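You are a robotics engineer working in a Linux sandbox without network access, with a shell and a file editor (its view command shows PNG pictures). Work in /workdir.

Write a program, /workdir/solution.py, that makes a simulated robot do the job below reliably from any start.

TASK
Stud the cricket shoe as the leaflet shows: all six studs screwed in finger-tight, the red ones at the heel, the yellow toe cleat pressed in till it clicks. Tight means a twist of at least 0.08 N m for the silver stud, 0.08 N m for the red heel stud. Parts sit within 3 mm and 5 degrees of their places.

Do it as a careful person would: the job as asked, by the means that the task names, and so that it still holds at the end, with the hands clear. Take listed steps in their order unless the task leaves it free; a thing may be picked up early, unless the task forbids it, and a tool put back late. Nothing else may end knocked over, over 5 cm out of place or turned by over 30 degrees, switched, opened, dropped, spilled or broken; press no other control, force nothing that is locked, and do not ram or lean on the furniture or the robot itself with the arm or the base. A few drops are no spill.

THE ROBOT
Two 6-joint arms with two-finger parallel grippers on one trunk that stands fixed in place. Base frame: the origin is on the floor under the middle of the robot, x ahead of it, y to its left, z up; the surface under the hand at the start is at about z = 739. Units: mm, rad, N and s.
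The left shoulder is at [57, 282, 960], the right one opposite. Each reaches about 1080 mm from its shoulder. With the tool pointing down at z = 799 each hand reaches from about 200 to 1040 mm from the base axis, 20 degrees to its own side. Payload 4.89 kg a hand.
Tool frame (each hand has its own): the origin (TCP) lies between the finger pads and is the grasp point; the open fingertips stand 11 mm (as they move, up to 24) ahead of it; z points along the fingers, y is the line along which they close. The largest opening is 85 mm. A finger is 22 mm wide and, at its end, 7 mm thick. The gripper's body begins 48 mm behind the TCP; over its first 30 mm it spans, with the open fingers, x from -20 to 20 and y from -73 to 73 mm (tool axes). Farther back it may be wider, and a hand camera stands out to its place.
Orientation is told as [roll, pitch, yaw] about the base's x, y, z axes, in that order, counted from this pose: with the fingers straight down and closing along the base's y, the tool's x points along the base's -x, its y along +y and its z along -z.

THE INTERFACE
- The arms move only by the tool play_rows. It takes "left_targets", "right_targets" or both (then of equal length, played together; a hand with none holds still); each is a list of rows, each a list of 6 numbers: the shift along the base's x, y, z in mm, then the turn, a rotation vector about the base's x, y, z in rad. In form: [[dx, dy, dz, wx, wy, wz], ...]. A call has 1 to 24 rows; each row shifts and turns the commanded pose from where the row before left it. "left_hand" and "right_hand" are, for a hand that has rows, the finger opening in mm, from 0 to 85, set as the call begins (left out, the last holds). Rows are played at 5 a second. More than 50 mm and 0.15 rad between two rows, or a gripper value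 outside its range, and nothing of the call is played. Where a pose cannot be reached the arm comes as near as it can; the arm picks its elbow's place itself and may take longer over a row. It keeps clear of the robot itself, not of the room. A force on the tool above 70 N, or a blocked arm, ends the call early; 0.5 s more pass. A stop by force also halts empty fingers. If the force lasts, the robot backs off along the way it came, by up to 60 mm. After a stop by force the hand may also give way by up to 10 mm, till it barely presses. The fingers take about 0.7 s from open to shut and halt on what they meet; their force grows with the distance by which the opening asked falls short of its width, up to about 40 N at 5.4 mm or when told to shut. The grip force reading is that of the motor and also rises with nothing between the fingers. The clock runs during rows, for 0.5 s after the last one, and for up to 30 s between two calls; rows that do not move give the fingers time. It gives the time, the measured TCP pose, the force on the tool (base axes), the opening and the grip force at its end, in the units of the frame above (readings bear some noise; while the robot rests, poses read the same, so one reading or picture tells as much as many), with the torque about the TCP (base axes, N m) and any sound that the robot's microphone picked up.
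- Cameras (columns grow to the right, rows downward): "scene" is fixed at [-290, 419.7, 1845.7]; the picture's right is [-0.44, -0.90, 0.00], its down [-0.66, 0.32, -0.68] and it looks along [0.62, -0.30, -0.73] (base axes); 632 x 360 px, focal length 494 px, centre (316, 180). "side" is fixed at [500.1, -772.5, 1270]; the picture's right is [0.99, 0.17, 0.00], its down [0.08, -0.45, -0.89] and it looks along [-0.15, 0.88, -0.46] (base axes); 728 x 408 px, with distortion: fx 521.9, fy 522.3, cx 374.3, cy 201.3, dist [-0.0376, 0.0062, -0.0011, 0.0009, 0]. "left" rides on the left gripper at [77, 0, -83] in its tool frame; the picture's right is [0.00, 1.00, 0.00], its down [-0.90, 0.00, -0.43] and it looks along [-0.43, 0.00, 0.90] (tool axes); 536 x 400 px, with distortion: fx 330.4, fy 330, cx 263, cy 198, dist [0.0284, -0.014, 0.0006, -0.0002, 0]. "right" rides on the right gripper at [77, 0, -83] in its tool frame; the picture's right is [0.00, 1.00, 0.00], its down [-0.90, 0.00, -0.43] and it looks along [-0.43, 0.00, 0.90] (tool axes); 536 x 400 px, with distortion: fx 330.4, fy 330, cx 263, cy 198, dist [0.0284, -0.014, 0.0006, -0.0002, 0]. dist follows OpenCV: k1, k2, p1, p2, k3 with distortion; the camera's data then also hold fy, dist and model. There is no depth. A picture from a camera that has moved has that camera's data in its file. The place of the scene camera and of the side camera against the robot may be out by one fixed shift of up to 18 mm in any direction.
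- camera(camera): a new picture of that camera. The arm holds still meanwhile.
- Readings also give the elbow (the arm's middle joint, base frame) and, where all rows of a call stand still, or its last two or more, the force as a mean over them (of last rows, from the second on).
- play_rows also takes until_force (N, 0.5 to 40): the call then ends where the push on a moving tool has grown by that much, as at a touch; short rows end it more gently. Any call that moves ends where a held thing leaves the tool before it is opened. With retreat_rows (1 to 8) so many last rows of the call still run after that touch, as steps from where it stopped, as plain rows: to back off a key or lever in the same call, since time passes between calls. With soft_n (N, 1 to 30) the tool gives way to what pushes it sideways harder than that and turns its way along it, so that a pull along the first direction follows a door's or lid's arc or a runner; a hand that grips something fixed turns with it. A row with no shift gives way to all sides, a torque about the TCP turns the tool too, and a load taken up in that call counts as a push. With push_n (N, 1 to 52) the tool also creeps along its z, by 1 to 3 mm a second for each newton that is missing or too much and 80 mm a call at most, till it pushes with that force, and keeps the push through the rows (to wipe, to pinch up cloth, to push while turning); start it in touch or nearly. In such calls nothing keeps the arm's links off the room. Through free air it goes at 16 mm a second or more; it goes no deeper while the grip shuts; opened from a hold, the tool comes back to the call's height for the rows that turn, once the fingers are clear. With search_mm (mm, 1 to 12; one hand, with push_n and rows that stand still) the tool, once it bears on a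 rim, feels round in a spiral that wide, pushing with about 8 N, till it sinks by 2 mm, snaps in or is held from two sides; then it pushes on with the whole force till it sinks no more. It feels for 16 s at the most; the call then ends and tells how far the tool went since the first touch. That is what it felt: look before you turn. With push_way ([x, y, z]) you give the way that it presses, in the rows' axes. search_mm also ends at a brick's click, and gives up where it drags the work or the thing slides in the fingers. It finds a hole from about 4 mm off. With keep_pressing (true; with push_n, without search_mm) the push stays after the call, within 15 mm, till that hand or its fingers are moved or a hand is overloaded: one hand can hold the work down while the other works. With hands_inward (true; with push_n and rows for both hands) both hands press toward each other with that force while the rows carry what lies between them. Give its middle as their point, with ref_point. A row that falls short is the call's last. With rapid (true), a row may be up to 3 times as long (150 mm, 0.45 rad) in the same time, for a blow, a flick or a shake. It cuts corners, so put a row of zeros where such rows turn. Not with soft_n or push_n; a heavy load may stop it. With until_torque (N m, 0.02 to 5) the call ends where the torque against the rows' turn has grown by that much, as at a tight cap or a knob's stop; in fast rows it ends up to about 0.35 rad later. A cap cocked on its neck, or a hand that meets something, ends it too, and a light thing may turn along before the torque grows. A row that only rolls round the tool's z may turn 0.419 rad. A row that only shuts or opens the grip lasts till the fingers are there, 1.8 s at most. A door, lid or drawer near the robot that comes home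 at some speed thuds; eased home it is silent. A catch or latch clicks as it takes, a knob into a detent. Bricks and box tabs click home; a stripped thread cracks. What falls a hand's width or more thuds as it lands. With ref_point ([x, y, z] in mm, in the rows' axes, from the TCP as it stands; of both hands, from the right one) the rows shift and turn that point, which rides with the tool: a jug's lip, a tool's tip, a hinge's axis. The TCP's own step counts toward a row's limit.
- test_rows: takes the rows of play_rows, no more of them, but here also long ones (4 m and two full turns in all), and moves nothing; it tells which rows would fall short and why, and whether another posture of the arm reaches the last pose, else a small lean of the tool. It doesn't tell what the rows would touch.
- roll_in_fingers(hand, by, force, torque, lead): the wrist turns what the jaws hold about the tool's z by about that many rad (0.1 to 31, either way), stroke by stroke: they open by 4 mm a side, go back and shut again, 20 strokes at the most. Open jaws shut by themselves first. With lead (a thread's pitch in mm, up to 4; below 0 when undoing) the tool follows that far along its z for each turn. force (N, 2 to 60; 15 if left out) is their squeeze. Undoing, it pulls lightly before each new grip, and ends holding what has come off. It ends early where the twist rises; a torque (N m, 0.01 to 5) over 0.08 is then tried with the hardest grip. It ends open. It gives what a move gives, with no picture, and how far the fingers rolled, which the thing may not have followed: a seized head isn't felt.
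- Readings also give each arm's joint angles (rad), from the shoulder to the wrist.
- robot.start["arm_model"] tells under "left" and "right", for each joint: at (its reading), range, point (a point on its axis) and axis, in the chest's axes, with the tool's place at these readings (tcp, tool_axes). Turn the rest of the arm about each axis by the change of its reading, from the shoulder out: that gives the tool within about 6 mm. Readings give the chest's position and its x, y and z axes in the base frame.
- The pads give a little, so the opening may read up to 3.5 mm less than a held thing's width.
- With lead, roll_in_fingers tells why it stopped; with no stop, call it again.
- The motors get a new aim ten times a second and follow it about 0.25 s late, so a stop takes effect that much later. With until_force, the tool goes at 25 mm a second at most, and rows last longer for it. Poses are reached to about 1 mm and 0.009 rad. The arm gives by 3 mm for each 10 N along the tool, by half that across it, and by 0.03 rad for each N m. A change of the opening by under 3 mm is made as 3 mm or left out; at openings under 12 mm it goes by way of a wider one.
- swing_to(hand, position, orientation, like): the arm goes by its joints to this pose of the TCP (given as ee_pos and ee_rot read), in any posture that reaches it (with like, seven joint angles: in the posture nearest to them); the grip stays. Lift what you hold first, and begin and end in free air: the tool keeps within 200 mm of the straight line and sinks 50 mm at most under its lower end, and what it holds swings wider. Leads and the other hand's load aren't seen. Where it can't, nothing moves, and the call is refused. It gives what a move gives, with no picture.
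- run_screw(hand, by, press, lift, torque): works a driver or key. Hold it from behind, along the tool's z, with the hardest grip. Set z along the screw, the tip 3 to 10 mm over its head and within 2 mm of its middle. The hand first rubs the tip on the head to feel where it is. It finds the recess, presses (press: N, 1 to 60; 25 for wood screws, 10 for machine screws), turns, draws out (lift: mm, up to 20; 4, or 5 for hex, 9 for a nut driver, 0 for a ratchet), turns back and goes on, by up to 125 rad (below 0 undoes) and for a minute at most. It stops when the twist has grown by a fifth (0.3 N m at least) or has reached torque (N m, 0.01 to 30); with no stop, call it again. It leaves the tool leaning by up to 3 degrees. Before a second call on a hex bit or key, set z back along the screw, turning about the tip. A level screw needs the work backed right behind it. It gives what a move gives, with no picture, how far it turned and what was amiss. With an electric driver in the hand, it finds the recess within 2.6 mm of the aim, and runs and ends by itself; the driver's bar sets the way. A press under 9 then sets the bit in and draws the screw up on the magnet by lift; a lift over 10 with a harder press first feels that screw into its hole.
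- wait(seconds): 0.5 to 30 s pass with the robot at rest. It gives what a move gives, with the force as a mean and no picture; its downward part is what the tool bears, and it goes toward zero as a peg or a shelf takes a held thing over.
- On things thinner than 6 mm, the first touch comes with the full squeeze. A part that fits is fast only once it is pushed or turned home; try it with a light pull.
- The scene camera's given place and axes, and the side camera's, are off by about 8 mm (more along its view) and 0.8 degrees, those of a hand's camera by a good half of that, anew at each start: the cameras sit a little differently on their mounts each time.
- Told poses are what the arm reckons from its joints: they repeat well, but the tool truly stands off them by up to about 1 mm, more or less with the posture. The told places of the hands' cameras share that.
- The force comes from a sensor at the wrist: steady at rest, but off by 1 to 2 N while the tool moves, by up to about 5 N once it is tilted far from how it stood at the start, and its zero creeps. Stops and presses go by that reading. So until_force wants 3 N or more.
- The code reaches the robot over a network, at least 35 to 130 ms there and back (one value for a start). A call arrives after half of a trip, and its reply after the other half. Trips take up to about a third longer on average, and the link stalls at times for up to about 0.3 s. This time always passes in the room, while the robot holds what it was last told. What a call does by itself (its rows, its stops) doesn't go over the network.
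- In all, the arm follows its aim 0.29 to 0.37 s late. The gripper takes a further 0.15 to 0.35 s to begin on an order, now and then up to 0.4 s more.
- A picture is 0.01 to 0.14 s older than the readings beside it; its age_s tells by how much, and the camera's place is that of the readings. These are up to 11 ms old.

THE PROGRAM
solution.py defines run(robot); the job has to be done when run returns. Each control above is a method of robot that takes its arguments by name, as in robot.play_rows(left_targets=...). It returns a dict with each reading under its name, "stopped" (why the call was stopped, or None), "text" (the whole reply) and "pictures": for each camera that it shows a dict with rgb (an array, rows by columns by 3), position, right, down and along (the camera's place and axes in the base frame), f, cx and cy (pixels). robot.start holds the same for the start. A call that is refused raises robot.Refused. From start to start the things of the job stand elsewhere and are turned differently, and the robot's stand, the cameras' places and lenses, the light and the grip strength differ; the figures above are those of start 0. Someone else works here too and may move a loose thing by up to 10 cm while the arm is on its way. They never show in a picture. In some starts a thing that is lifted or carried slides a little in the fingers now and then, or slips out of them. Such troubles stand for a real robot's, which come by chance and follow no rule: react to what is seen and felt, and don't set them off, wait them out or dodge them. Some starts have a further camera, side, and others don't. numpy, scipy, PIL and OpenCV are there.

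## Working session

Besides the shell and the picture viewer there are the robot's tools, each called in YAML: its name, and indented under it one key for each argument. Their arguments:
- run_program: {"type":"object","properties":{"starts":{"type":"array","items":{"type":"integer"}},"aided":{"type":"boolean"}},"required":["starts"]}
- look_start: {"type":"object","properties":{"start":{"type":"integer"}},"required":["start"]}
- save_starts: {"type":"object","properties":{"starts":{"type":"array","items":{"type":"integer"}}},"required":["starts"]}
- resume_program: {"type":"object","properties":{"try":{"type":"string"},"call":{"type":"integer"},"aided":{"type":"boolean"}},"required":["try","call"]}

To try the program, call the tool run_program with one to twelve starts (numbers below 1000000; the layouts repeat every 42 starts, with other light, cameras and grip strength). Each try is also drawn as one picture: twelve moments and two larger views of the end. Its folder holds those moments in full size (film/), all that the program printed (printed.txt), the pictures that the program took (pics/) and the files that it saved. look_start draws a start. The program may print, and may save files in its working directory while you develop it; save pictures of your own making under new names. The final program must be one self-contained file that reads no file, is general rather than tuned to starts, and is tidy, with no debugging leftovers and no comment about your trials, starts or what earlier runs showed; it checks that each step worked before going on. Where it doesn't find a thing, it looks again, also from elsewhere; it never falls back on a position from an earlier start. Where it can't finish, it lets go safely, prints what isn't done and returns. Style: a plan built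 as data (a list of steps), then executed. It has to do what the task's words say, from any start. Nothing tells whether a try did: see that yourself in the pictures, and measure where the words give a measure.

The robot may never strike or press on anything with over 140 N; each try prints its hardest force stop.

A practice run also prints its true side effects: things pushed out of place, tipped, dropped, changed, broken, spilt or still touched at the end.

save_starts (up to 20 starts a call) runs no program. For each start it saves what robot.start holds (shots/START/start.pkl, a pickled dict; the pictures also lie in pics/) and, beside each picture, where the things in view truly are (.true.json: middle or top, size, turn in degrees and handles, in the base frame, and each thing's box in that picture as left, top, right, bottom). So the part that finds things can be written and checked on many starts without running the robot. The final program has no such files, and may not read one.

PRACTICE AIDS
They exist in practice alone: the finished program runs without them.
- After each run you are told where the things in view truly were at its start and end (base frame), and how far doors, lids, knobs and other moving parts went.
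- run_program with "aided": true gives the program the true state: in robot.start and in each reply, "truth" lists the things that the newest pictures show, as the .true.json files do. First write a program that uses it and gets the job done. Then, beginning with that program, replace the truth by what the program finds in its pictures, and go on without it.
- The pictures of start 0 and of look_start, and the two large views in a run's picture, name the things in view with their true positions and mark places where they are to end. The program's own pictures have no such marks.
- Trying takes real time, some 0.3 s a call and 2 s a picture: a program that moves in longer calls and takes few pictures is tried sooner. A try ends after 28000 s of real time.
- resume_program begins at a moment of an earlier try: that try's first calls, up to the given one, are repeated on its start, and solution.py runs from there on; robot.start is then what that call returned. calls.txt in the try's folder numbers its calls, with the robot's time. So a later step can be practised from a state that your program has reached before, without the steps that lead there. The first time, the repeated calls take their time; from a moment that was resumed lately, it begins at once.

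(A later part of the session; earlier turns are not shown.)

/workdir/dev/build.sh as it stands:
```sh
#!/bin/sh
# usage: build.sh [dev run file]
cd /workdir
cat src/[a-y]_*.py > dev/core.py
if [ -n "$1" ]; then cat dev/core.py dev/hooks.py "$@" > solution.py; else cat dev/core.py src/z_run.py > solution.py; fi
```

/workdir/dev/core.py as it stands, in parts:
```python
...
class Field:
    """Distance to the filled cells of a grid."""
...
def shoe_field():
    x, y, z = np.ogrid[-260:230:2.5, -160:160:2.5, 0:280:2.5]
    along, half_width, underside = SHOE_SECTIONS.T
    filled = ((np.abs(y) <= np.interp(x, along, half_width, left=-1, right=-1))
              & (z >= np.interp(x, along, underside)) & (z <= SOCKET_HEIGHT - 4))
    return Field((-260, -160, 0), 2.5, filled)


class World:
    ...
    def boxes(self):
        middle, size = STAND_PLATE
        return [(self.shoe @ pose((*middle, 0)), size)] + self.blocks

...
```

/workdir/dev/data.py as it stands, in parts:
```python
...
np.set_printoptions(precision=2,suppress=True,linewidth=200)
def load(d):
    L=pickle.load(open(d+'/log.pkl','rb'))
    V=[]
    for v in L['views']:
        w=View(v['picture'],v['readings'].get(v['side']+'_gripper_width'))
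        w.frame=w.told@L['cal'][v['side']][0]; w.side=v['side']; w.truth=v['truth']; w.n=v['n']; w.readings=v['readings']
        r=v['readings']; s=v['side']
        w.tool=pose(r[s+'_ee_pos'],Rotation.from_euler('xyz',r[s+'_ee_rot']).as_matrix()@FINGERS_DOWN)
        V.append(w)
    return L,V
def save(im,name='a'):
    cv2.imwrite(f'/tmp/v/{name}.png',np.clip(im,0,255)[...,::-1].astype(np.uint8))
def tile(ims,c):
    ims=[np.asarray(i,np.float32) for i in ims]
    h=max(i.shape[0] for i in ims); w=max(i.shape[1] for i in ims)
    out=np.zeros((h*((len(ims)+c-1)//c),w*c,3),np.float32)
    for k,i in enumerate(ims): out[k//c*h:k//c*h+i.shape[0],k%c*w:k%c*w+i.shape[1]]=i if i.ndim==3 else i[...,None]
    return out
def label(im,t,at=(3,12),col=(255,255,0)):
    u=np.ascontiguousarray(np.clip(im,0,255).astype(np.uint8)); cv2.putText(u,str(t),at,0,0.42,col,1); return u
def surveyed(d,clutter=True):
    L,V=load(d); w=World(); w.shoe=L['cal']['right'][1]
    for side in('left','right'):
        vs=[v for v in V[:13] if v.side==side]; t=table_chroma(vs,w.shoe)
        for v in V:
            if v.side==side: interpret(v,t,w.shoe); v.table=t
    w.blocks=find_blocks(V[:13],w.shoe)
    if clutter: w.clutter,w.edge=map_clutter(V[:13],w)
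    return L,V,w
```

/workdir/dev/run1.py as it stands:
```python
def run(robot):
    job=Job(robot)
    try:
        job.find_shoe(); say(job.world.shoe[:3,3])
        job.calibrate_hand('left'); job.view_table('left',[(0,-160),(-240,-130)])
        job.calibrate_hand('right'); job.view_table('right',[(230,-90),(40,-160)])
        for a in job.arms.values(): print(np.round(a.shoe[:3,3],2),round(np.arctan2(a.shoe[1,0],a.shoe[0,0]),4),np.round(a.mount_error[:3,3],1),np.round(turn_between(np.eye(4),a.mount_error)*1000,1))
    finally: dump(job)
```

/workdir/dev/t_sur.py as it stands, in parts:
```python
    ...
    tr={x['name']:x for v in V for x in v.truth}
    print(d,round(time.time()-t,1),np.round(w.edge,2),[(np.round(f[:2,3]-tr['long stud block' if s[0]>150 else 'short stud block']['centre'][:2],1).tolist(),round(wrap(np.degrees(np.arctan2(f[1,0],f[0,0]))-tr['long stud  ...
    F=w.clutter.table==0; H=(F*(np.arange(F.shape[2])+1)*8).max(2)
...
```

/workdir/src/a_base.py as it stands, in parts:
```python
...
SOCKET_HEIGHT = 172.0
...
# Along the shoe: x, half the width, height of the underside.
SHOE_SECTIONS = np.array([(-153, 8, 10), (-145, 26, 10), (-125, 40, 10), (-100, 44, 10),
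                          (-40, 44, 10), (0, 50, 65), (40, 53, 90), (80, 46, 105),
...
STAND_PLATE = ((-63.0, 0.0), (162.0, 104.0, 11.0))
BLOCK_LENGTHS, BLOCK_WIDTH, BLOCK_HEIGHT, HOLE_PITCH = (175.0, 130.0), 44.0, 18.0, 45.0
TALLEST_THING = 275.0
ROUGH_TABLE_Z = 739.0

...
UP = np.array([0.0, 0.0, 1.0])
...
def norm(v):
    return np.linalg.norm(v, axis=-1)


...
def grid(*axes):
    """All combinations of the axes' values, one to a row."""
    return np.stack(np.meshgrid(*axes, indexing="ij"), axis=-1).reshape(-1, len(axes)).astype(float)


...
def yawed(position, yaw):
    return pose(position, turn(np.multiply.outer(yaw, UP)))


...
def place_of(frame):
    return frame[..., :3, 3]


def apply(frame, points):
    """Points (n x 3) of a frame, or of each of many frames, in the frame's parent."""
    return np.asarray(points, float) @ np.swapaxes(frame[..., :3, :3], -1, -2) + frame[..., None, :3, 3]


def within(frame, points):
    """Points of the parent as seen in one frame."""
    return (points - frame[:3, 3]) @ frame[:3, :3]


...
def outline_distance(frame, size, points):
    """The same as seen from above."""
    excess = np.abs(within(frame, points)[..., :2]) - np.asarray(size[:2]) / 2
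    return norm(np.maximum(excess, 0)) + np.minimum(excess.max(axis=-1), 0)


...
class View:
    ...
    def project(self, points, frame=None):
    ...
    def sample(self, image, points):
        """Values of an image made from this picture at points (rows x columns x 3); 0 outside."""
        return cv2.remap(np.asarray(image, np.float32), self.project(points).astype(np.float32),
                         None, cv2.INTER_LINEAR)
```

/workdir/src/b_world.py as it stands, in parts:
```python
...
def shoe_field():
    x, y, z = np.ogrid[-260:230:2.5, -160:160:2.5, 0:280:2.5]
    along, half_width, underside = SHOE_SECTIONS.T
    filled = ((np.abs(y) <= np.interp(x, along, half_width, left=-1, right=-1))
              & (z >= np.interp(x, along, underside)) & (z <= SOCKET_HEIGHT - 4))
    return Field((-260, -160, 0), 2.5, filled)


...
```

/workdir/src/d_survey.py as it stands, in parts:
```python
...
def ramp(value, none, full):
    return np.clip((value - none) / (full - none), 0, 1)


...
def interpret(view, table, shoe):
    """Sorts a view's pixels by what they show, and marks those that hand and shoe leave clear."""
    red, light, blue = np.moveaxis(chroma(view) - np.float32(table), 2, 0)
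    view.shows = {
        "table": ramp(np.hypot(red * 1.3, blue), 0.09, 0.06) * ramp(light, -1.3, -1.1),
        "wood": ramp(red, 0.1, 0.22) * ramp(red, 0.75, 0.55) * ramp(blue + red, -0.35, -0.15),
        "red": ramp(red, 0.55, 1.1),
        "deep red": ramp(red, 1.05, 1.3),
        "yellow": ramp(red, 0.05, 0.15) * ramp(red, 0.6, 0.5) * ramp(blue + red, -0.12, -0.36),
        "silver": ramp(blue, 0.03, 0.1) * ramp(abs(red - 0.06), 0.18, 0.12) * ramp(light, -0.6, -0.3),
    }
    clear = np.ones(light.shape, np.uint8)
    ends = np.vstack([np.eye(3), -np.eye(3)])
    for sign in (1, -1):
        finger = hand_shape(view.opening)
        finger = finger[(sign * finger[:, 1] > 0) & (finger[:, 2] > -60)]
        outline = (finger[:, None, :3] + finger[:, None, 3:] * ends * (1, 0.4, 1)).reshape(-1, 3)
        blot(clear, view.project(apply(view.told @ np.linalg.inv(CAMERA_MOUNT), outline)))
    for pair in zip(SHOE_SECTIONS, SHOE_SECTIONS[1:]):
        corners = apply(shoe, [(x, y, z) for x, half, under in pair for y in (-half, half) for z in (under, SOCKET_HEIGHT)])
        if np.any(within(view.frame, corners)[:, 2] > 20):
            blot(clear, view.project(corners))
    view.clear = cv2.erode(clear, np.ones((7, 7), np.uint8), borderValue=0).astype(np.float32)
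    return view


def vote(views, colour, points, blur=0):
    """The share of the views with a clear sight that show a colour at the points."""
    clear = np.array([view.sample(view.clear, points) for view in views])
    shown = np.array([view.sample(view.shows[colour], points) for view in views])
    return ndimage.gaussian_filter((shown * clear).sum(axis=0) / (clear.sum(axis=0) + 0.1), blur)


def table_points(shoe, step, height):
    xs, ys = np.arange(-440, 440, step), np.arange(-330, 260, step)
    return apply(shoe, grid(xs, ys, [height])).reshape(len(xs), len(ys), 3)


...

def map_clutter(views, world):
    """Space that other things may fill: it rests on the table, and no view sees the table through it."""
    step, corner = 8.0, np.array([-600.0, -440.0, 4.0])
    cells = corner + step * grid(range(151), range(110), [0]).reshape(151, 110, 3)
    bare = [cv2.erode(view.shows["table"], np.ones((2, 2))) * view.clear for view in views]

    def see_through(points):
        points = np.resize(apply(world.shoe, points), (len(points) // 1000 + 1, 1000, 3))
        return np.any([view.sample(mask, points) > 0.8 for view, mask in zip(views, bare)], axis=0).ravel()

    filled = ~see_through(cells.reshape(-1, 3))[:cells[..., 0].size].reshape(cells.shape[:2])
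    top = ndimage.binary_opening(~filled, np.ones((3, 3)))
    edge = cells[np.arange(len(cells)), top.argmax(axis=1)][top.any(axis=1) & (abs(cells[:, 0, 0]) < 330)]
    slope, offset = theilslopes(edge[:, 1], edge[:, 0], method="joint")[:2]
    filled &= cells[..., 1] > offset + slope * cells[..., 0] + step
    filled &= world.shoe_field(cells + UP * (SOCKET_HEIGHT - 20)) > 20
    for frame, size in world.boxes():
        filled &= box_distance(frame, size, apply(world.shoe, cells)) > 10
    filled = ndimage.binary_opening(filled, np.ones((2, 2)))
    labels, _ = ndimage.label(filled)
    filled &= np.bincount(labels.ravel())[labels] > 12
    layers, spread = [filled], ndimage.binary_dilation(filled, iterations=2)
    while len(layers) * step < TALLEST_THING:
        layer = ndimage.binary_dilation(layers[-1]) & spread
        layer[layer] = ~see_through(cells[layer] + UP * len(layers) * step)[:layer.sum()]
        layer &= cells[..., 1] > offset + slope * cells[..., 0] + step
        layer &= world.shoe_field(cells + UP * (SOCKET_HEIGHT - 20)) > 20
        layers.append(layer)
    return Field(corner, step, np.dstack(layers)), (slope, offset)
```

View /tmp/v/a.png

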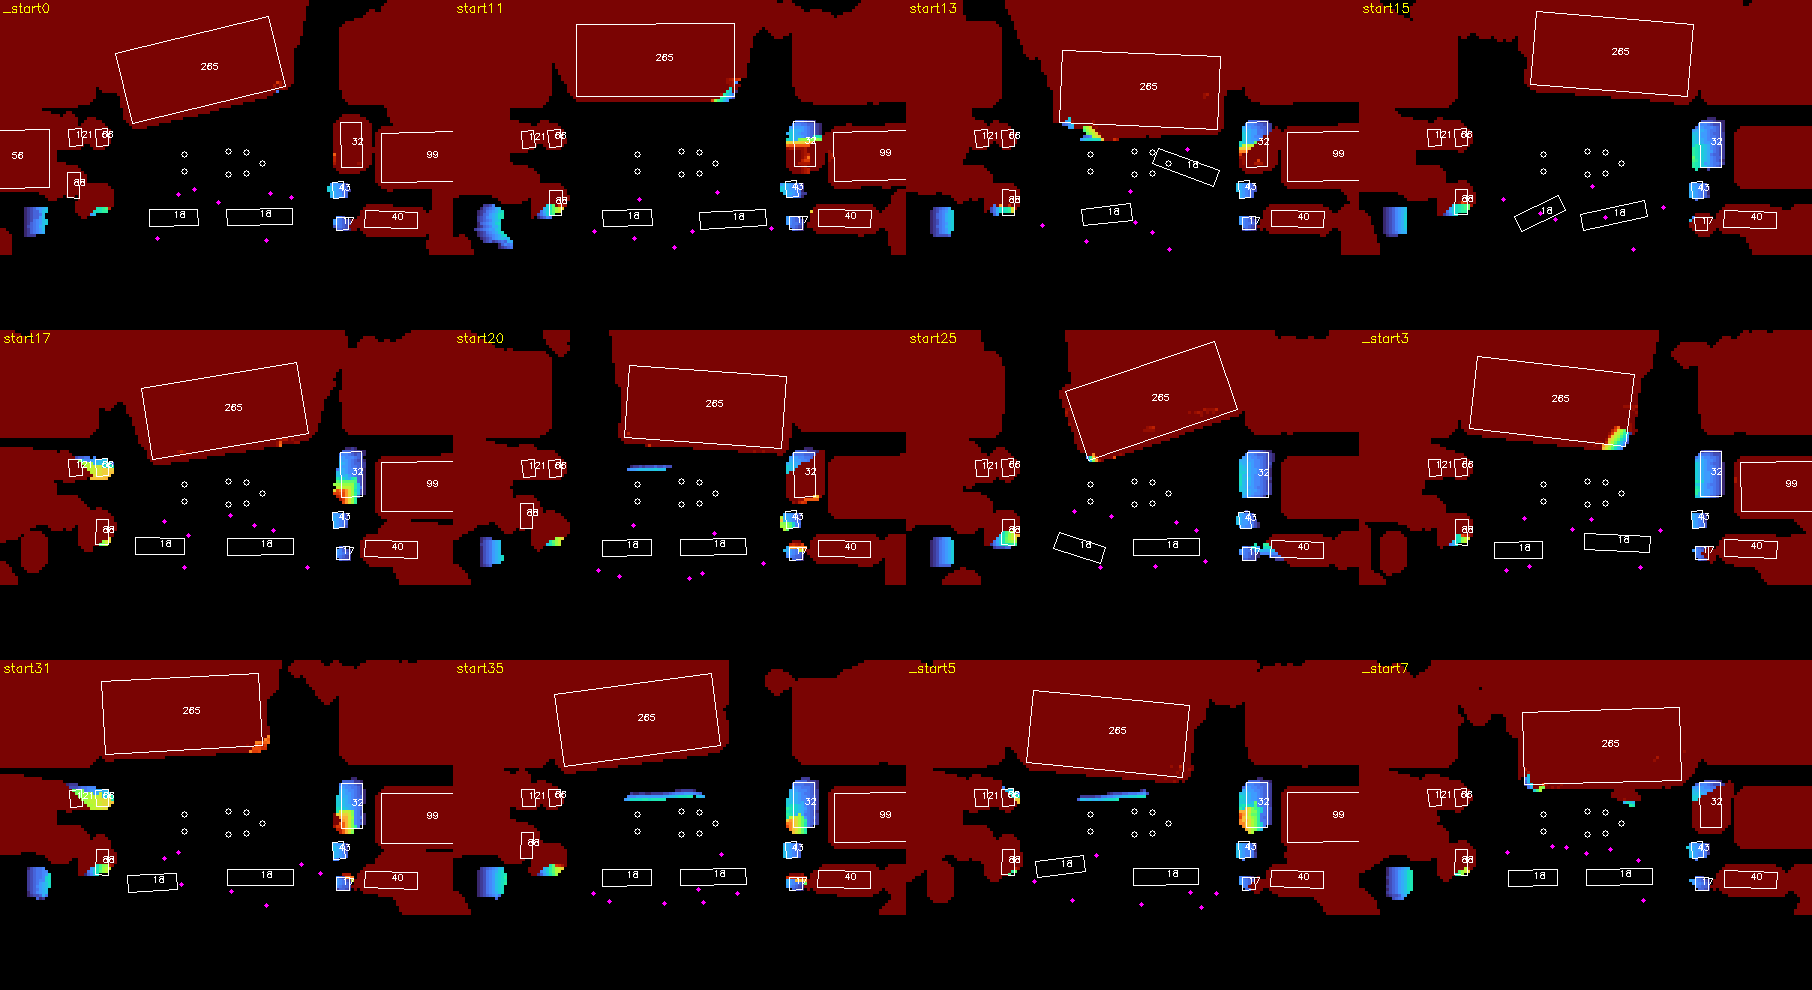

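```bash
cd /workdir && python - <<'E'
s=open('src/d_survey.py').read()
a=s.index("def map_clutter")
s=s[:a]+'''def front_edge(cells, mask):
    """How far each cell lies behind the straight front edge of a mask, and whether it is abreast of it."""
    edge = cells[np.arange(len(cells)), mask.argmax(axis=1)][mask.any(axis=1)]
    if len(edge) < 20:
        return np.full(mask.shape, 1e3), np.zeros(mask.shape, bool)
    lines = [yawed(a, np.arctan2(b[1] - a[1], b[0] - a[0])) for a, b in combinations(edge[::2], 2)]
    line = max(lines, key=lambda line: ramp(abs(within(line, edge)[:, 1]), 12, 4).sum())
    span, local = within(line, edge), within(line, cells)
    span = span[abs(span[:, 1]) < 12, 0]
    return local[..., 1], (local[..., 0] > span.min() - 40) & (local[..., 0] < span.max() + 40)


def map_clutter(views, world):
    """Space that other things may fill: it rests on the table, and no view sees the table through it."""
    step, corner = 8.0, np.array([-600.0, -440.0, 4.0])
    cells = corner + step * grid(range(151), range(110), [0]).reshape(151, 110, 3)
    ground = apply(world.shoe, cells)
    bare = [cv2.erode(view.shows["table"], np.ones((2, 2))) * view.clear for view in views]

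    def seen_through(height):
        return np.any([view.sample(mask, ground + UP * height) > 0.8 for view, mask in zip(views, bare)], axis=0)

    filled = ~seen_through(0)
    seen = np.any([view.sample(view.clear, ground) > 0.8 for view in views], axis=0)
    from_shoe = world.shoe_field(cells + UP * (SOCKET_HEIGHT - 20))
    behind_edge, _ = front_edge(cells, ndimage.binary_opening(~filled, np.ones((3, 3))))
    filled &= (behind_edge > step) & (from_shoe > np.where(seen, 30, 130))
    for frame, size in world.boxes():
        filled &= outline_distance(frame, size, ground) > 12
    for part in world.parts:
        filled &= norm((ground - part.centre)[..., :2]) > 22
    filled = ndimage.binary_opening(filled, np.ones((3, 3)))
    layers, overhang = [filled], ndimage.binary_dilation(filled, iterations=2)
    for height in np.arange(step, TALLEST_THING, step):
        layers.append(ndimage.binary_dilation(layers[-1]) & overhang & ~seen_through(height))
    layers = np.dstack(layers)

    paper = filled & (vote(views, "silver", ground) > 0.3) & (cells[..., 1] > 0) & (abs(cells[..., 0]) < 280)
    behind_foot, abreast = front_edge(cells, paper)
    leaflet = abreast & (behind_foot > -35)
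    layers[leaflet] = np.arange(layers.shape[2]) * step < LEAFLET_SLOPE * (behind_foot[leaflet, None] + 4)
    return Field(corner, step, layers)


def spot_parts(views, world):
    """Rough places of the parts that the views show, as (kind, place), the clearest first."""
    points = table_points(world.shoe, 2.0, 10)
    plate, *blocks = world.boxes()
    for frame, size in world.boxes():
        points[..., 2] += (size[2] - 2) * ramp(outline_distance(frame, size, points), 2, -8)
    bolts = apply(plate[0], PLATE_BOLTS)
    found = []
    for kind, colour in (("silver", "silver"), ("red", "deep red"), ("yellow", "yellow")):
        share = vote(views, colour, points)
        if kind == "silver":
            share *= norm(points[:, :, None] - bolts).min(axis=2) > 10
        score = ndimage.gaussian_filter(share, 2) - 1.3 * ndimage.gaussian_filter(share, 9)
        for peak in np.argwhere((score == ndimage.maximum_filter(score, 9)) & (score > 0.12)):
            found.append((score[tuple(peak)], kind, points[tuple(peak)]))
    return sorted(found, key=lambda entry: -entry[0])
'''
open('src/d_survey.py','w').write(s)
s=open('src/a_base.py').read()
s=s.replace("TALLEST_THING = 275.0\n","TALLEST_THING, LEAFLET_SLOPE = 275.0, 2.1\n").replace("BLOCK_LENGTHS,","PLATE_BOLTS = [(x, y, 13.0) for x in (-70.0, 70.0) for y in (-41.0, 41.0)]\nBLOCK_LENGTHS,")
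open('src/a_base.py','w').write(s)
s=open('dev/data.py').read()
s=s.replace("w.clutter,w.edge=","w.clutter=")
open('dev/data.py','w').write(s)
s=open('dev/t_sur.py').read()
a=s.index("    print(d,"); b=s.index("    F=w.cl")
s=s[:a]+'''    C=spot_parts(V[:NV],w); out=[]; false=[]
    T=L['truth0'][:7]; used=set()
    for x in T:
        m=[(norm((c[2]-x['centre'])[:2]),k) for k,c in enumerate(C) if c[1]==x['name'].split()[0]]
        e,k=min(m); out.append('%.2f/%.0f'%(C[k][0],e) if e<15 else 'MISS'); used.add(k)
    false=['%s%.2f@%d,%d'%(c[1][0],c[0],*within(w.shoe,c[2])[:2]) for k,c in enumerate(C) if k not in used and w.clutter(within(w.shoe,c[2]))>6]
    print(d[-7:],round(time.time()-t,1),*out,'| false',*false)
'''+s[b:]
open('dev/t_sur.py','w').write(s)
E
sed -i 's/V\[:13\]/V[:NV]/g; s/^def load/NV=13\ndef load/' dev/data.py
dev/build.sh dev/run1.py; python dev/t_sur.py runs/009_*
```

```text
_start0 2.1 0.66/5 0.72/2 0.65/3 0.72/2 0.67/2 0.65/2 0.70/2 | false s0.32@-6,-45 s0.29@-209,113 s0.25@-233,-267 s0.23@29,-259 s0.19@205,-325 s0.16@291,-329 s0.15@329,-93 s0.14@-399,-243 s0.14@71,187 s0.13@-117,-50 s0.13@287,-313 s0.13@-345,-205 s0.12@-251,-283
start11 2.1 0.67/4 0.67/2 0.64/3 0.68/3 0.65/3 0.63/2 0.73/3 | false s0.37@-239,177 s0.17@272,-313 s0.16@-81,-263 s0.16@-315,257 s0.14@278,-297 s0.13@-329,-251 s0.13@93,-77 s0.13@-347,-209 s0.13@216,-307
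start13 2.1 0.63/4 0.71/1 0.62/2 0.59/1 0.61/2 0.65/2 0.72/3 | false s0.37@-30,-330 s0.26@212,-322 s0.18@-404,-240 s0.18@244,-296 s0.18@276,-298 s0.16@58,-330 s0.15@-220,-268 s0.14@268,-318 s0.13@-212,-312 s0.12@72,-260 s0.12@-296,258
start15 2.0 0.70/1 0.72/2 0.73/1 0.73/2 0.61/2 0.45/5 0.72/1 | false s0.48@396,-256 s0.36@-90,210 s0.27@422,-264 s0.15@376,-330 s0.15@-2,-248 s0.14@402,-330 s0.13@-394,-178
start17 1.9 0.68/2 0.71/3 0.73/1 0.69/1 0.61/3 0.67/2 0.72/3 | false s0.37@421,-258 s0.32@427,-283 s0.24@209,-329 s0.18@-199,-263 s0.16@18,-291 s0.15@119,146 s0.15@-311,-115 s0.15@-379,-67 s0.15@1,-301 s0.14@155,-305 s0.13@-59,-261
start20 1.9 0.59/3 0.65/3 0.65/2 0.64/4 0.67/3 0.72/2 0.74/2 | false s0.50@396,-267 s0.49@370,-269 s0.29@249,-311 s0.18@276,-299
start25 2.0 0.72/2 0.72/1 0.74/1 0.70/1 0.63/3 0.68/4 0.73/3 | false s0.32@-65,108 s0.31@-26,123 s0.24@-288,-268 s0.21@-212,-264 s0.19@-414,-314 s0.18@-420,-328 s0.18@-72,-196 s0.16@-226,-266 s0.15@430,-258 s0.14@-352,-330
_start3 2.0 0.62/4 0.69/3 0.37/5 0.71/2 0.58/2 0.63/5 0.69/3 | false s0.25@-73,-329 s0.23@435,-249 s0.19@-259,168 s0.15@207,-329 s0.13@63,-305
start31 2.0 0.72/1 0.65/0 0.65/2 0.72/2 0.57/3 0.63/4 0.72/3 | false s0.32@-292,188 s0.17@390,-258 s0.14@410,-258 s0.13@-358,-136 s0.12@-118,-81
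start35 1.8 0.66/4 0.69/1 0.71/2 0.71/2 0.63/2 0.64/2 0.68/2 | false s0.35@-270,156 s0.35@-302,155 s0.18@246,-330 s0.18@362,-264 s0.17@-292,-268 s0.16@376,-258 s0.13@-200,-274 s0.13@-350,-268 s0.12@406,-266
_start5 1.9 0.69/1 0.64/1 0.65/2 0.66/4 0.58/1 0.67/3 0.74/2 | false s0.45@390,-264 s0.44@404,-256 s0.31@428,-262 s0.22@212,-330 s0.16@34,138 s0.14@-4,-247 s0.14@-394,-176 s0.14@414,-280 s0.14@-326,-250 s0.13@-190,-266 s0.13@422,-318
_start7 1.9 0.71/2 0.75/1 0.74/1 0.67/2 0.65/0 0.61/0 0.55/1 | false s0.38@394,-256 s0.38@-110,107 s0.21@420,-264 s0.17@302,-314 s0.14@-3,-246 s0.14@-430,-272 s0.13@134,-104
```

View /tmp/v/a.png

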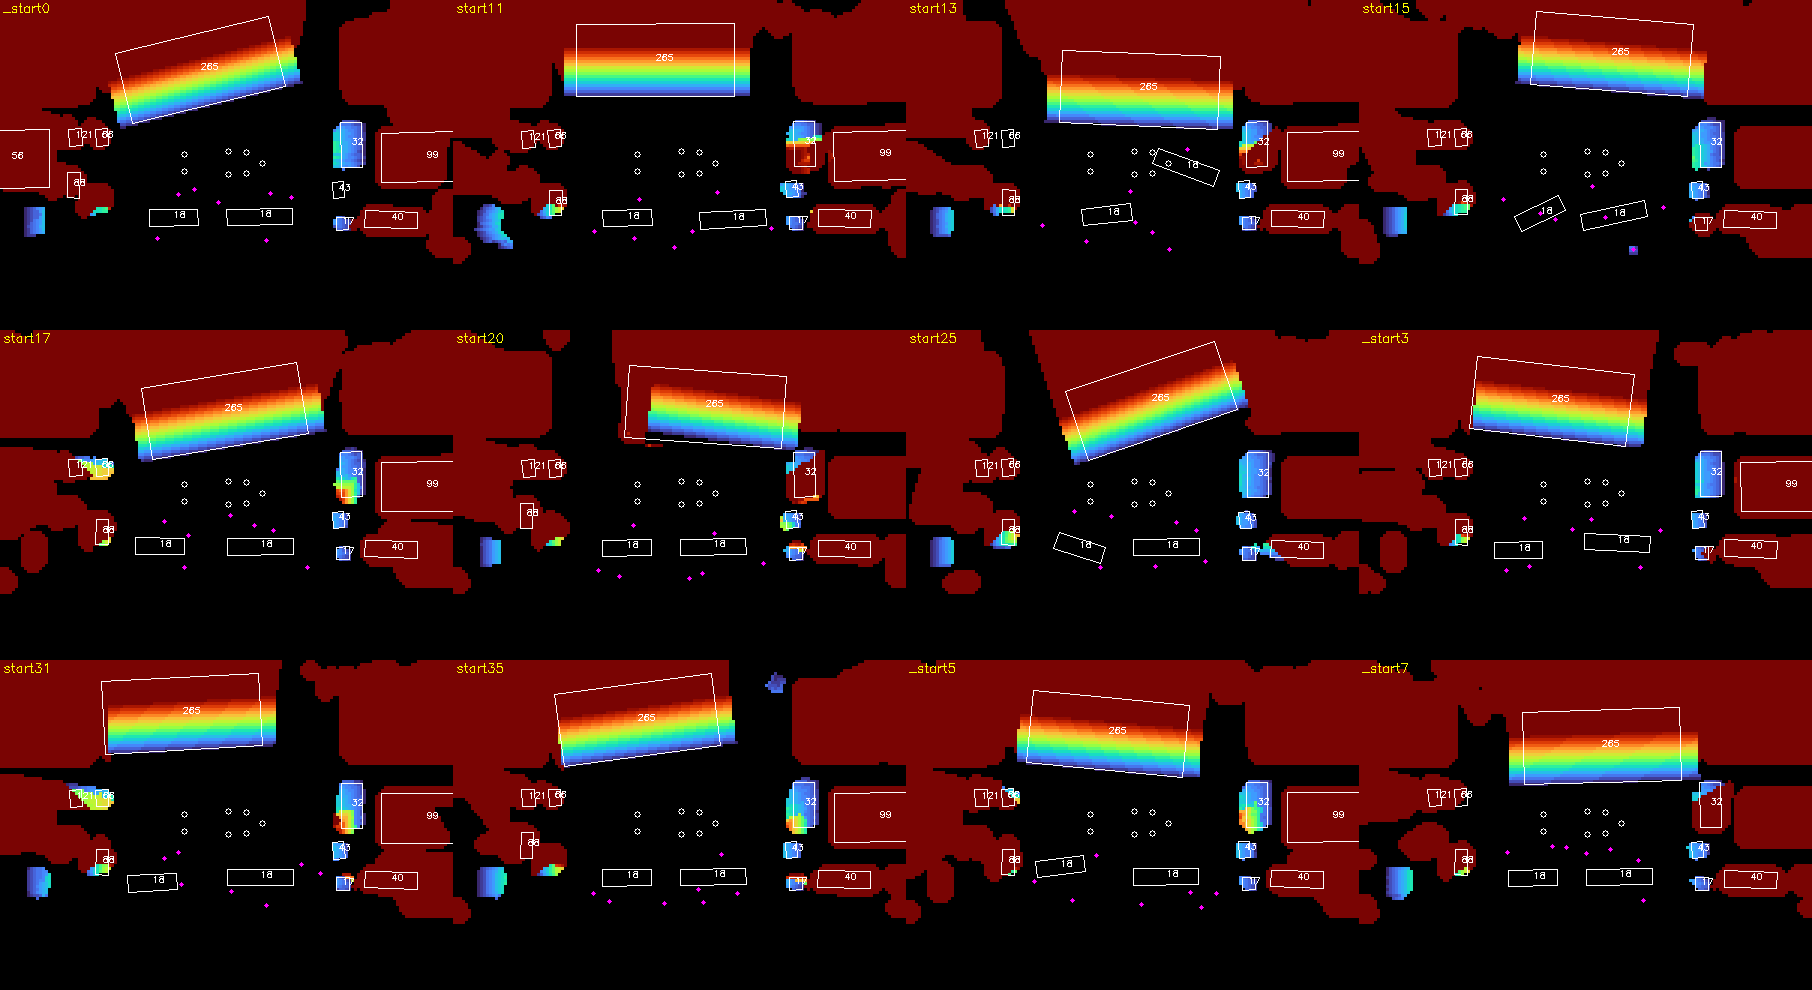

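```bash
cd /workdir && python - <<'E'
import sys; sys.path.insert(0,'dev')
from data import *
ims=[]
for s in (0,3,7,11,13,25):
    L,V,w=surveyed(f'runs/009_start{s}',False)
    xs,ys=np.arange(-170,50,.4),np.arange(70,-80,-.4)
    p=apply(w.shoe,grid(xs,ys,[11])).reshape(len(xs),len(ys),3).transpose(1,0,2)
    c=np.array([v.sample(v.clear,p) for v in V])[...,None]
    im=(np.array([v.sample(v.rgb,p) for v in V])*c).sum(0)/(c.sum(0)+1e-3)
    im=np.ascontiguousarray(im*150/np.percentile(im,90))
    def px(x,y): return int((x+170)/.4),int((70-y)/.4)
    cv2.rectangle(im,px(-63-81,52),px(-63+81,-52),(255,0,0),1)
    for b in PLATE_BOLTS: cv2.circle(im,px(b[0]-63,b[1]),3,(255,0,0),1)
    ims.append(im)
save(tile(ims,3))
E
```

```text
(no output)
```

View /tmp/v/a.png

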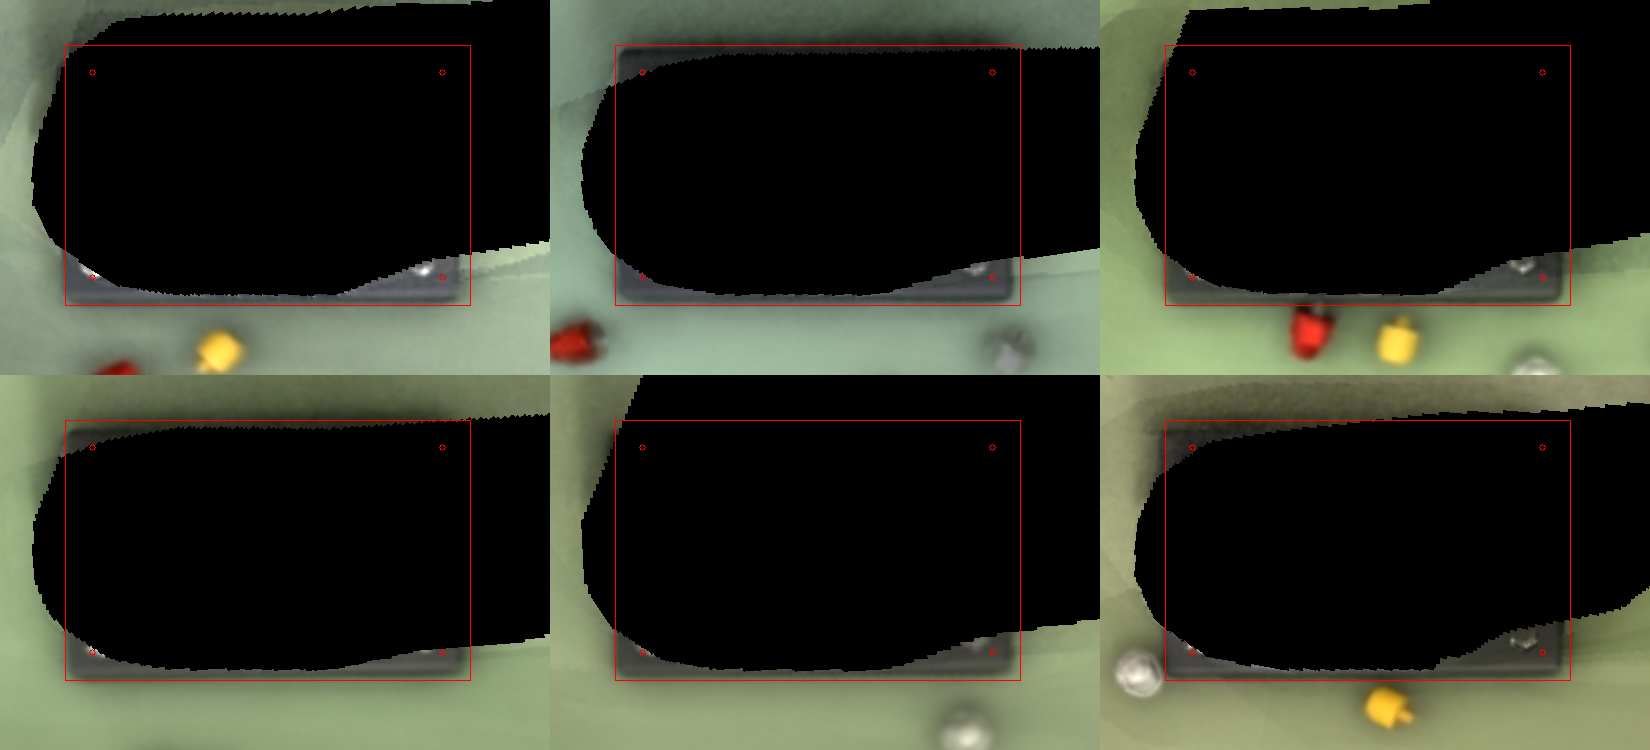

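```bash
cd /workdir && python - <<'E'
import sys; sys.path.insert(0,'dev')
from data import *
xs,ys,zs=np.arange(-170,140,2.),np.arange(-70,70,1.),np.arange(0,180,2.)
P=grid(xs,ys,zs).reshape(len(xs),-1,3); N=np.zeros(P.shape[:2]); best=[]
for d in sorted(glob.glob('runs/009_*')):
    L,V,w=surveyed(d,False)
    for v in V[1:]:
        sh=L['cal'][v.side][1]
        N+=v.sample(cv2.erode(v.shows['table'],np.ones((3,3))),apply(sh,P.reshape(-1,3)).reshape(P.shape))>0.8
        e=within(sh,place_of(v.frame)); best.append((e[1]/e[2],v,sh))
N=N.reshape(len(xs),len(ys),len(zs)); F=shoe_field()(P.reshape(-1,3)).reshape(N.shape)
ims=[]
for x in (-146,-130,-110,-90,-70,-50,-30,-10,10,30,60,90):
    i=np.argmin(abs(xs-x)); im=np.repeat((255/(1+N[i]/2))[...,None],3,2); im[(F[i]>0)&(F[i]<3)]=(255,0,0)
    ims.append(label(cv2.resize(im.transpose(1,0,2)[::-1],(140,180),interpolation=0),x))
best.sort(key=lambda b:b[0]); c=[]
for _,v,sh in best[:4]+best[-2:]:
    q=v.project(apply(sh,[(-40,0,70)]))[0]; c.append(cv2.getRectSubPix(v.rgb,(280,280),tuple(map(float,q))))
save(np.vstack([tile(ims,12),tile(c,6)]))
E
```

```text
(no output)
```

View /tmp/v/a.png

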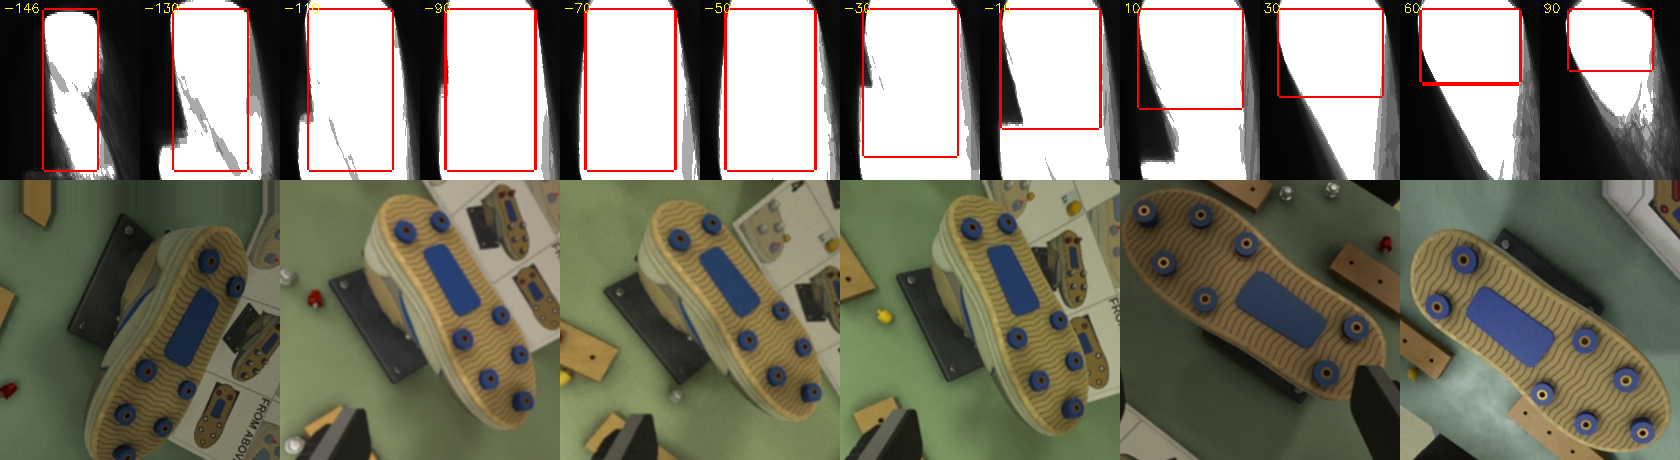

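```bash
cd /workdir && python - <<'E'
s=open('src/a_base.py').read()
a=s.index("SHOE_SECTIONS ="); b=s.index("BLOCK_LENGTHS,")
s=s[:a]+'''SHOE_SECTIONS = np.array([(-153, 8, 110), (-145, 26, 80), (-125, 40, 50), (-100, 44, 45),
                          (-40, 44, 45), (0, 50, 65), (40, 53, 90), (80, 46, 105),
                          (105, 31, 112), (121, 10, 120)], float)
STAND_PLATE = ((-65.5, 0.0), (160.0, 100.0, 11.0))
PLATE_BOLTS = [(x, y, 13.0) for x in (-65.0, 65.0) for y in (-36.0, 36.0)]
'''+s[b:]
open('src/a_base.py','w').write(s)
s=open('src/b_world.py').read()
s=s.replace("    return Field((-260, -160, 0), 2.5, filled)","    post = (np.abs(x + 70) < 35) & (np.abs(y) < 18) & (z < 60)\n    return Field((-260, -160, 0), 2.5, filled | post)")
open('src/b_world.py','w').write(s)
s=open('src/d_survey.py').read()
s=s.replace("""        corners = apply(shoe, [(x, y, z) for x, half, under in pair for y in (-half, half) for z in (under, SOCKET_HEIGHT)])""","""        corners = apply(shoe, [(x, sign * y, z) for x, half, under in pair for sign in (1, -1)
                               for y, z in ((0.75 * half, under), (half, 125), (half, SOCKET_HEIGHT))])""")
s=s.replace("ramp(light, -1.3, -1.1)","ramp(light, -0.95, -0.8)")
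open('src/d_survey.py','w').write(s)
E
dev/build.sh dev/run1.py; python - <<'E'
import sys; sys.path.insert(0,'dev')
from data import *
ims=[]
for s,side in ((0,'right'),(3,'right'),(13,'left'),(25,'left')):
    L,V=load(f'runs/009_start{s}'); V=[v for v in V if v.side==side][-6:-2]
    v=V[0]
    print(np.linalg.inv(v.tool)@v.told[:,3], v.opening)
    for im in (np.mean([v.rgb for v in V],0),):
        k=4
        for sg in (-1,1):
            P=np.array([(-11,42.65,-10),(-11,42.65,11),(11,42.65,11),(11,49.65,11),(11,49.65,-10)])*(1,sg,1)
            q=v.project(apply(v.tool,P)); c=q[1:3].mean(0)+(0,10)
            o=np.rint(c-50).astype(int)
            t=cv2.resize(im[o[1]:o[1]+100,o[0]:o[0]+100],None,fx=k,fy=k,interpolation=cv2.INTER_CUBIC); t=np.ascontiguousarray(255*(np.clip(t,0,None)/t.max())**.7)
            for p in q: cv2.circle(t,tuple(((p-o+.5)*k).astype(int).tolist()),2,(255,0,0),-1)
            ims.append(t)
save(tile(ims,4))
E
```

```text
[ 76.12   0.19 -82.32   1.  ] 85.3
[ 75.82   0.17 -82.06   1.  ] 85.2
[ 77.67  -0.   -82.9    1.  ] 85.1
[ 77.75  -0.17 -82.63   1.  ] 85.1
```

View /tmp/v/a.png

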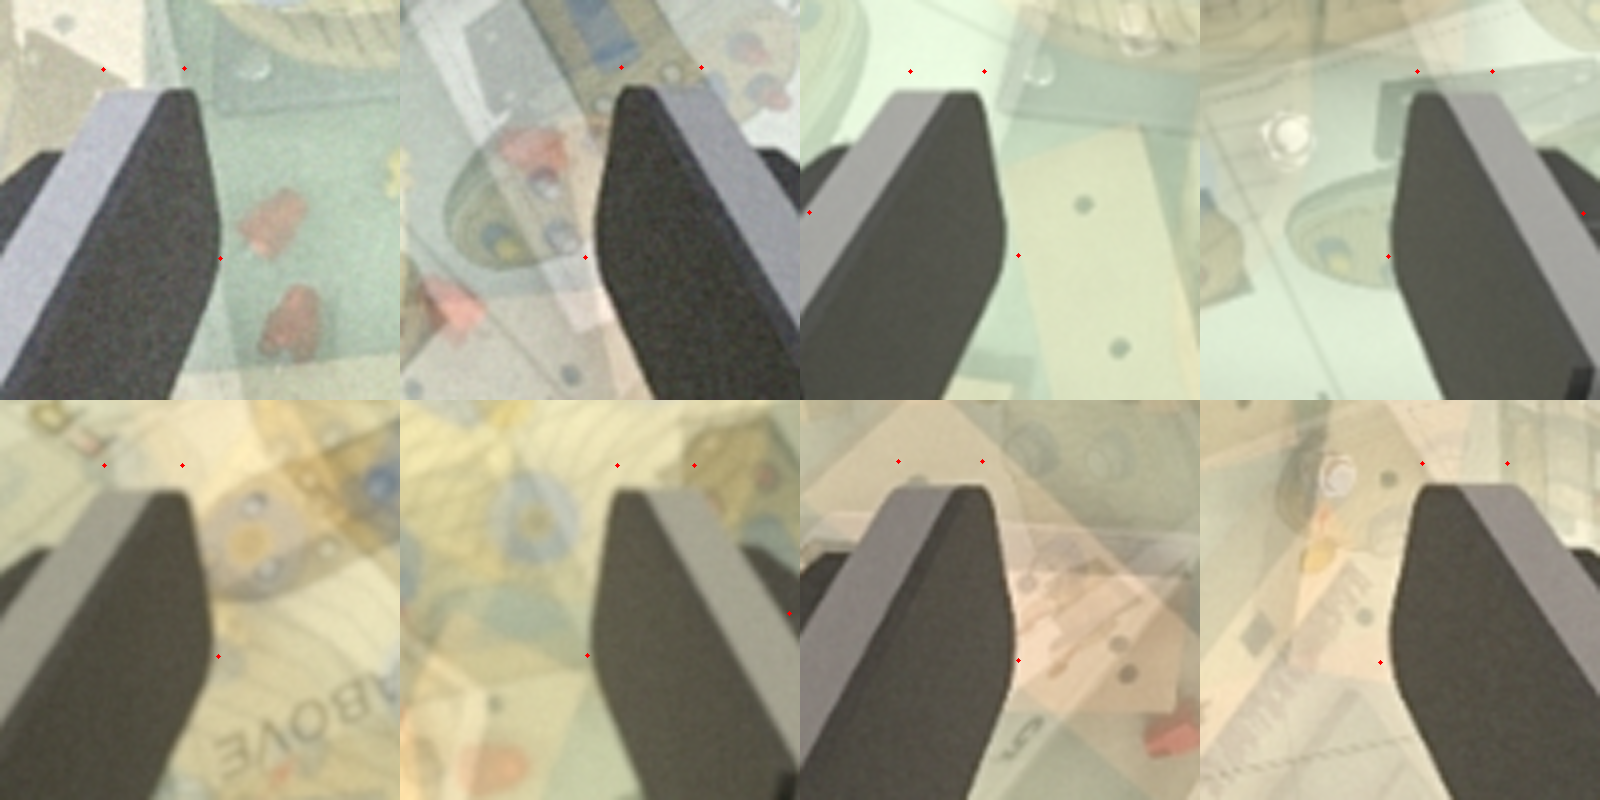

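```bash
cd /workdir && cat > dev/t_fing.py <<'E'
from data import *
E=[((0,42.6,11),(5,0,0),(0,0,1)),((-11,42.6,-6),(0,0,8),(-1,0,0)),((9.7,46,9.7),(0,1.8,0),(.7,0,.7)),((11,49.6,3),(0,0,2.5),(0,1,0))]
R=[]
for d in sorted(glob.glob('runs/009_*')):
    L,V0=load(d)
    for side in('left','right'):
        V=[v for v in V0 if v.side==side]; r=[]
        for p,a,n in E:
            for sg in(1,-1):
                t=np.arange(-4,4.01,.1); P=(np.array(p)+np.linspace(-1,1,9)[:,None,None]*a+t[:,None]*n)*(1,sg,1)
                prof=np.mean([v.sample(v.rgb.mean(2),apply(v.tool,P.reshape(-1,3)).reshape(P.shape)).mean(0) for v in V],0)
                g=np.gradient(prof); g=np.maximum(g-0.4*g.max(),0); r.append(g@t/g.sum())
        R.append(r); print(d[-7:],side[0],np.array(r))
R=np.array(R); print(R.mean(0),R.std(0))
E
python dev/t_fing.py
```

```text
_start0 l [ 2.09 -1.8   2.7  -1.69 -0.84 -0.47 -2.26  0.01]
_start0 r [-0.24  1.37 -0.96  0.91 -0.46 -0.5   0.    1.02]
start11 l [ 1.63  0.1   1.42  0.08 -0.35 -0.58 -0.44 -0.01]
start11 r [ 1.41 -1.    2.01 -1.31 -0.75 -0.1  -1.71  2.22]
start13 l [ 0.44  0.49  0.11  0.1  -0.26 -0.32 -1.08 -0.99]
start13 r [ 1.74 -0.61  1.81 -1.22 -0.42 -0.02 -1.89 -0.06]
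start15 l [-0.34  0.58 -0.01  0.69 -0.52 -0.44 -0.63 -1.01]
start15 r [-0.31  0.11 -0.68  0.16 -0.07 -0.3  -0.38 -0.69]
start17 l [-0.    0.22  0.09 -0.38 -0.3  -0.01 -0.49 -0.34]
start17 r [ 0.48 -0.19  0.29 -0.11 -0.35 -0.33 -0.95 -0.59]
start20 l [-1.12  0.97 -1.18  0.87 -0.29 -0.26 -0.14 -1.11]
start20 r [-0.34  1.39 -1.19  0.41  0.26  0.33  0.09 -0.62]
start25 l [-0.23  0.65 -1.27  0.78  0.34 -0.07  0.1  -0.78]
start25 r [ 0.79  1.07 -0.26  0.52  0.4   0.06 -0.37 -0.8 ]
_start3 l [ 0.61  0.14 -0.29 -1.28  0.38  0.59 -0.2   0.47]
_start3 r [ 0.64 -1.91  0.56 -2.25  0.3   0.21 -0.47 -0.71]
start31 l [ 0.62  0.28  0.01  0.01 -0.1  -0.22 -0.67 -0.63]
start31 r [-2.35  3.49 -3.08  3.53  0.19 -0.34 -1.2  -2.43]
start35 l [ 1.16  0.53  0.25  0.15  0.13  0.04 -0.66 -0.55]
start35 r [ 0.91  0.74 -0.34 -0.26  0.59  0.41 -0.35 -0.5 ]
_start5 l [ 0.96  0.6   0.07 -0.96  0.36  0.78 -0.51  0.03]
_start5 r [-0.47  0.63 -0.07  0.57 -0.52 -0.43 -0.64 -0.99]
_start7 l [ 0.71 -0.74  0.91 -1.22 -0.36 -0.11 -0.93 -0.09]
_start7 r [ 0.36  0.89  0.57  0.68 -0.64 -0.5  -1.05 -1.18]
[ 0.38  0.33  0.06 -0.05 -0.14 -0.11 -0.7  -0.43] [0.96 1.08 1.19 1.15 0.4  0.35 0.59 0.85]
```

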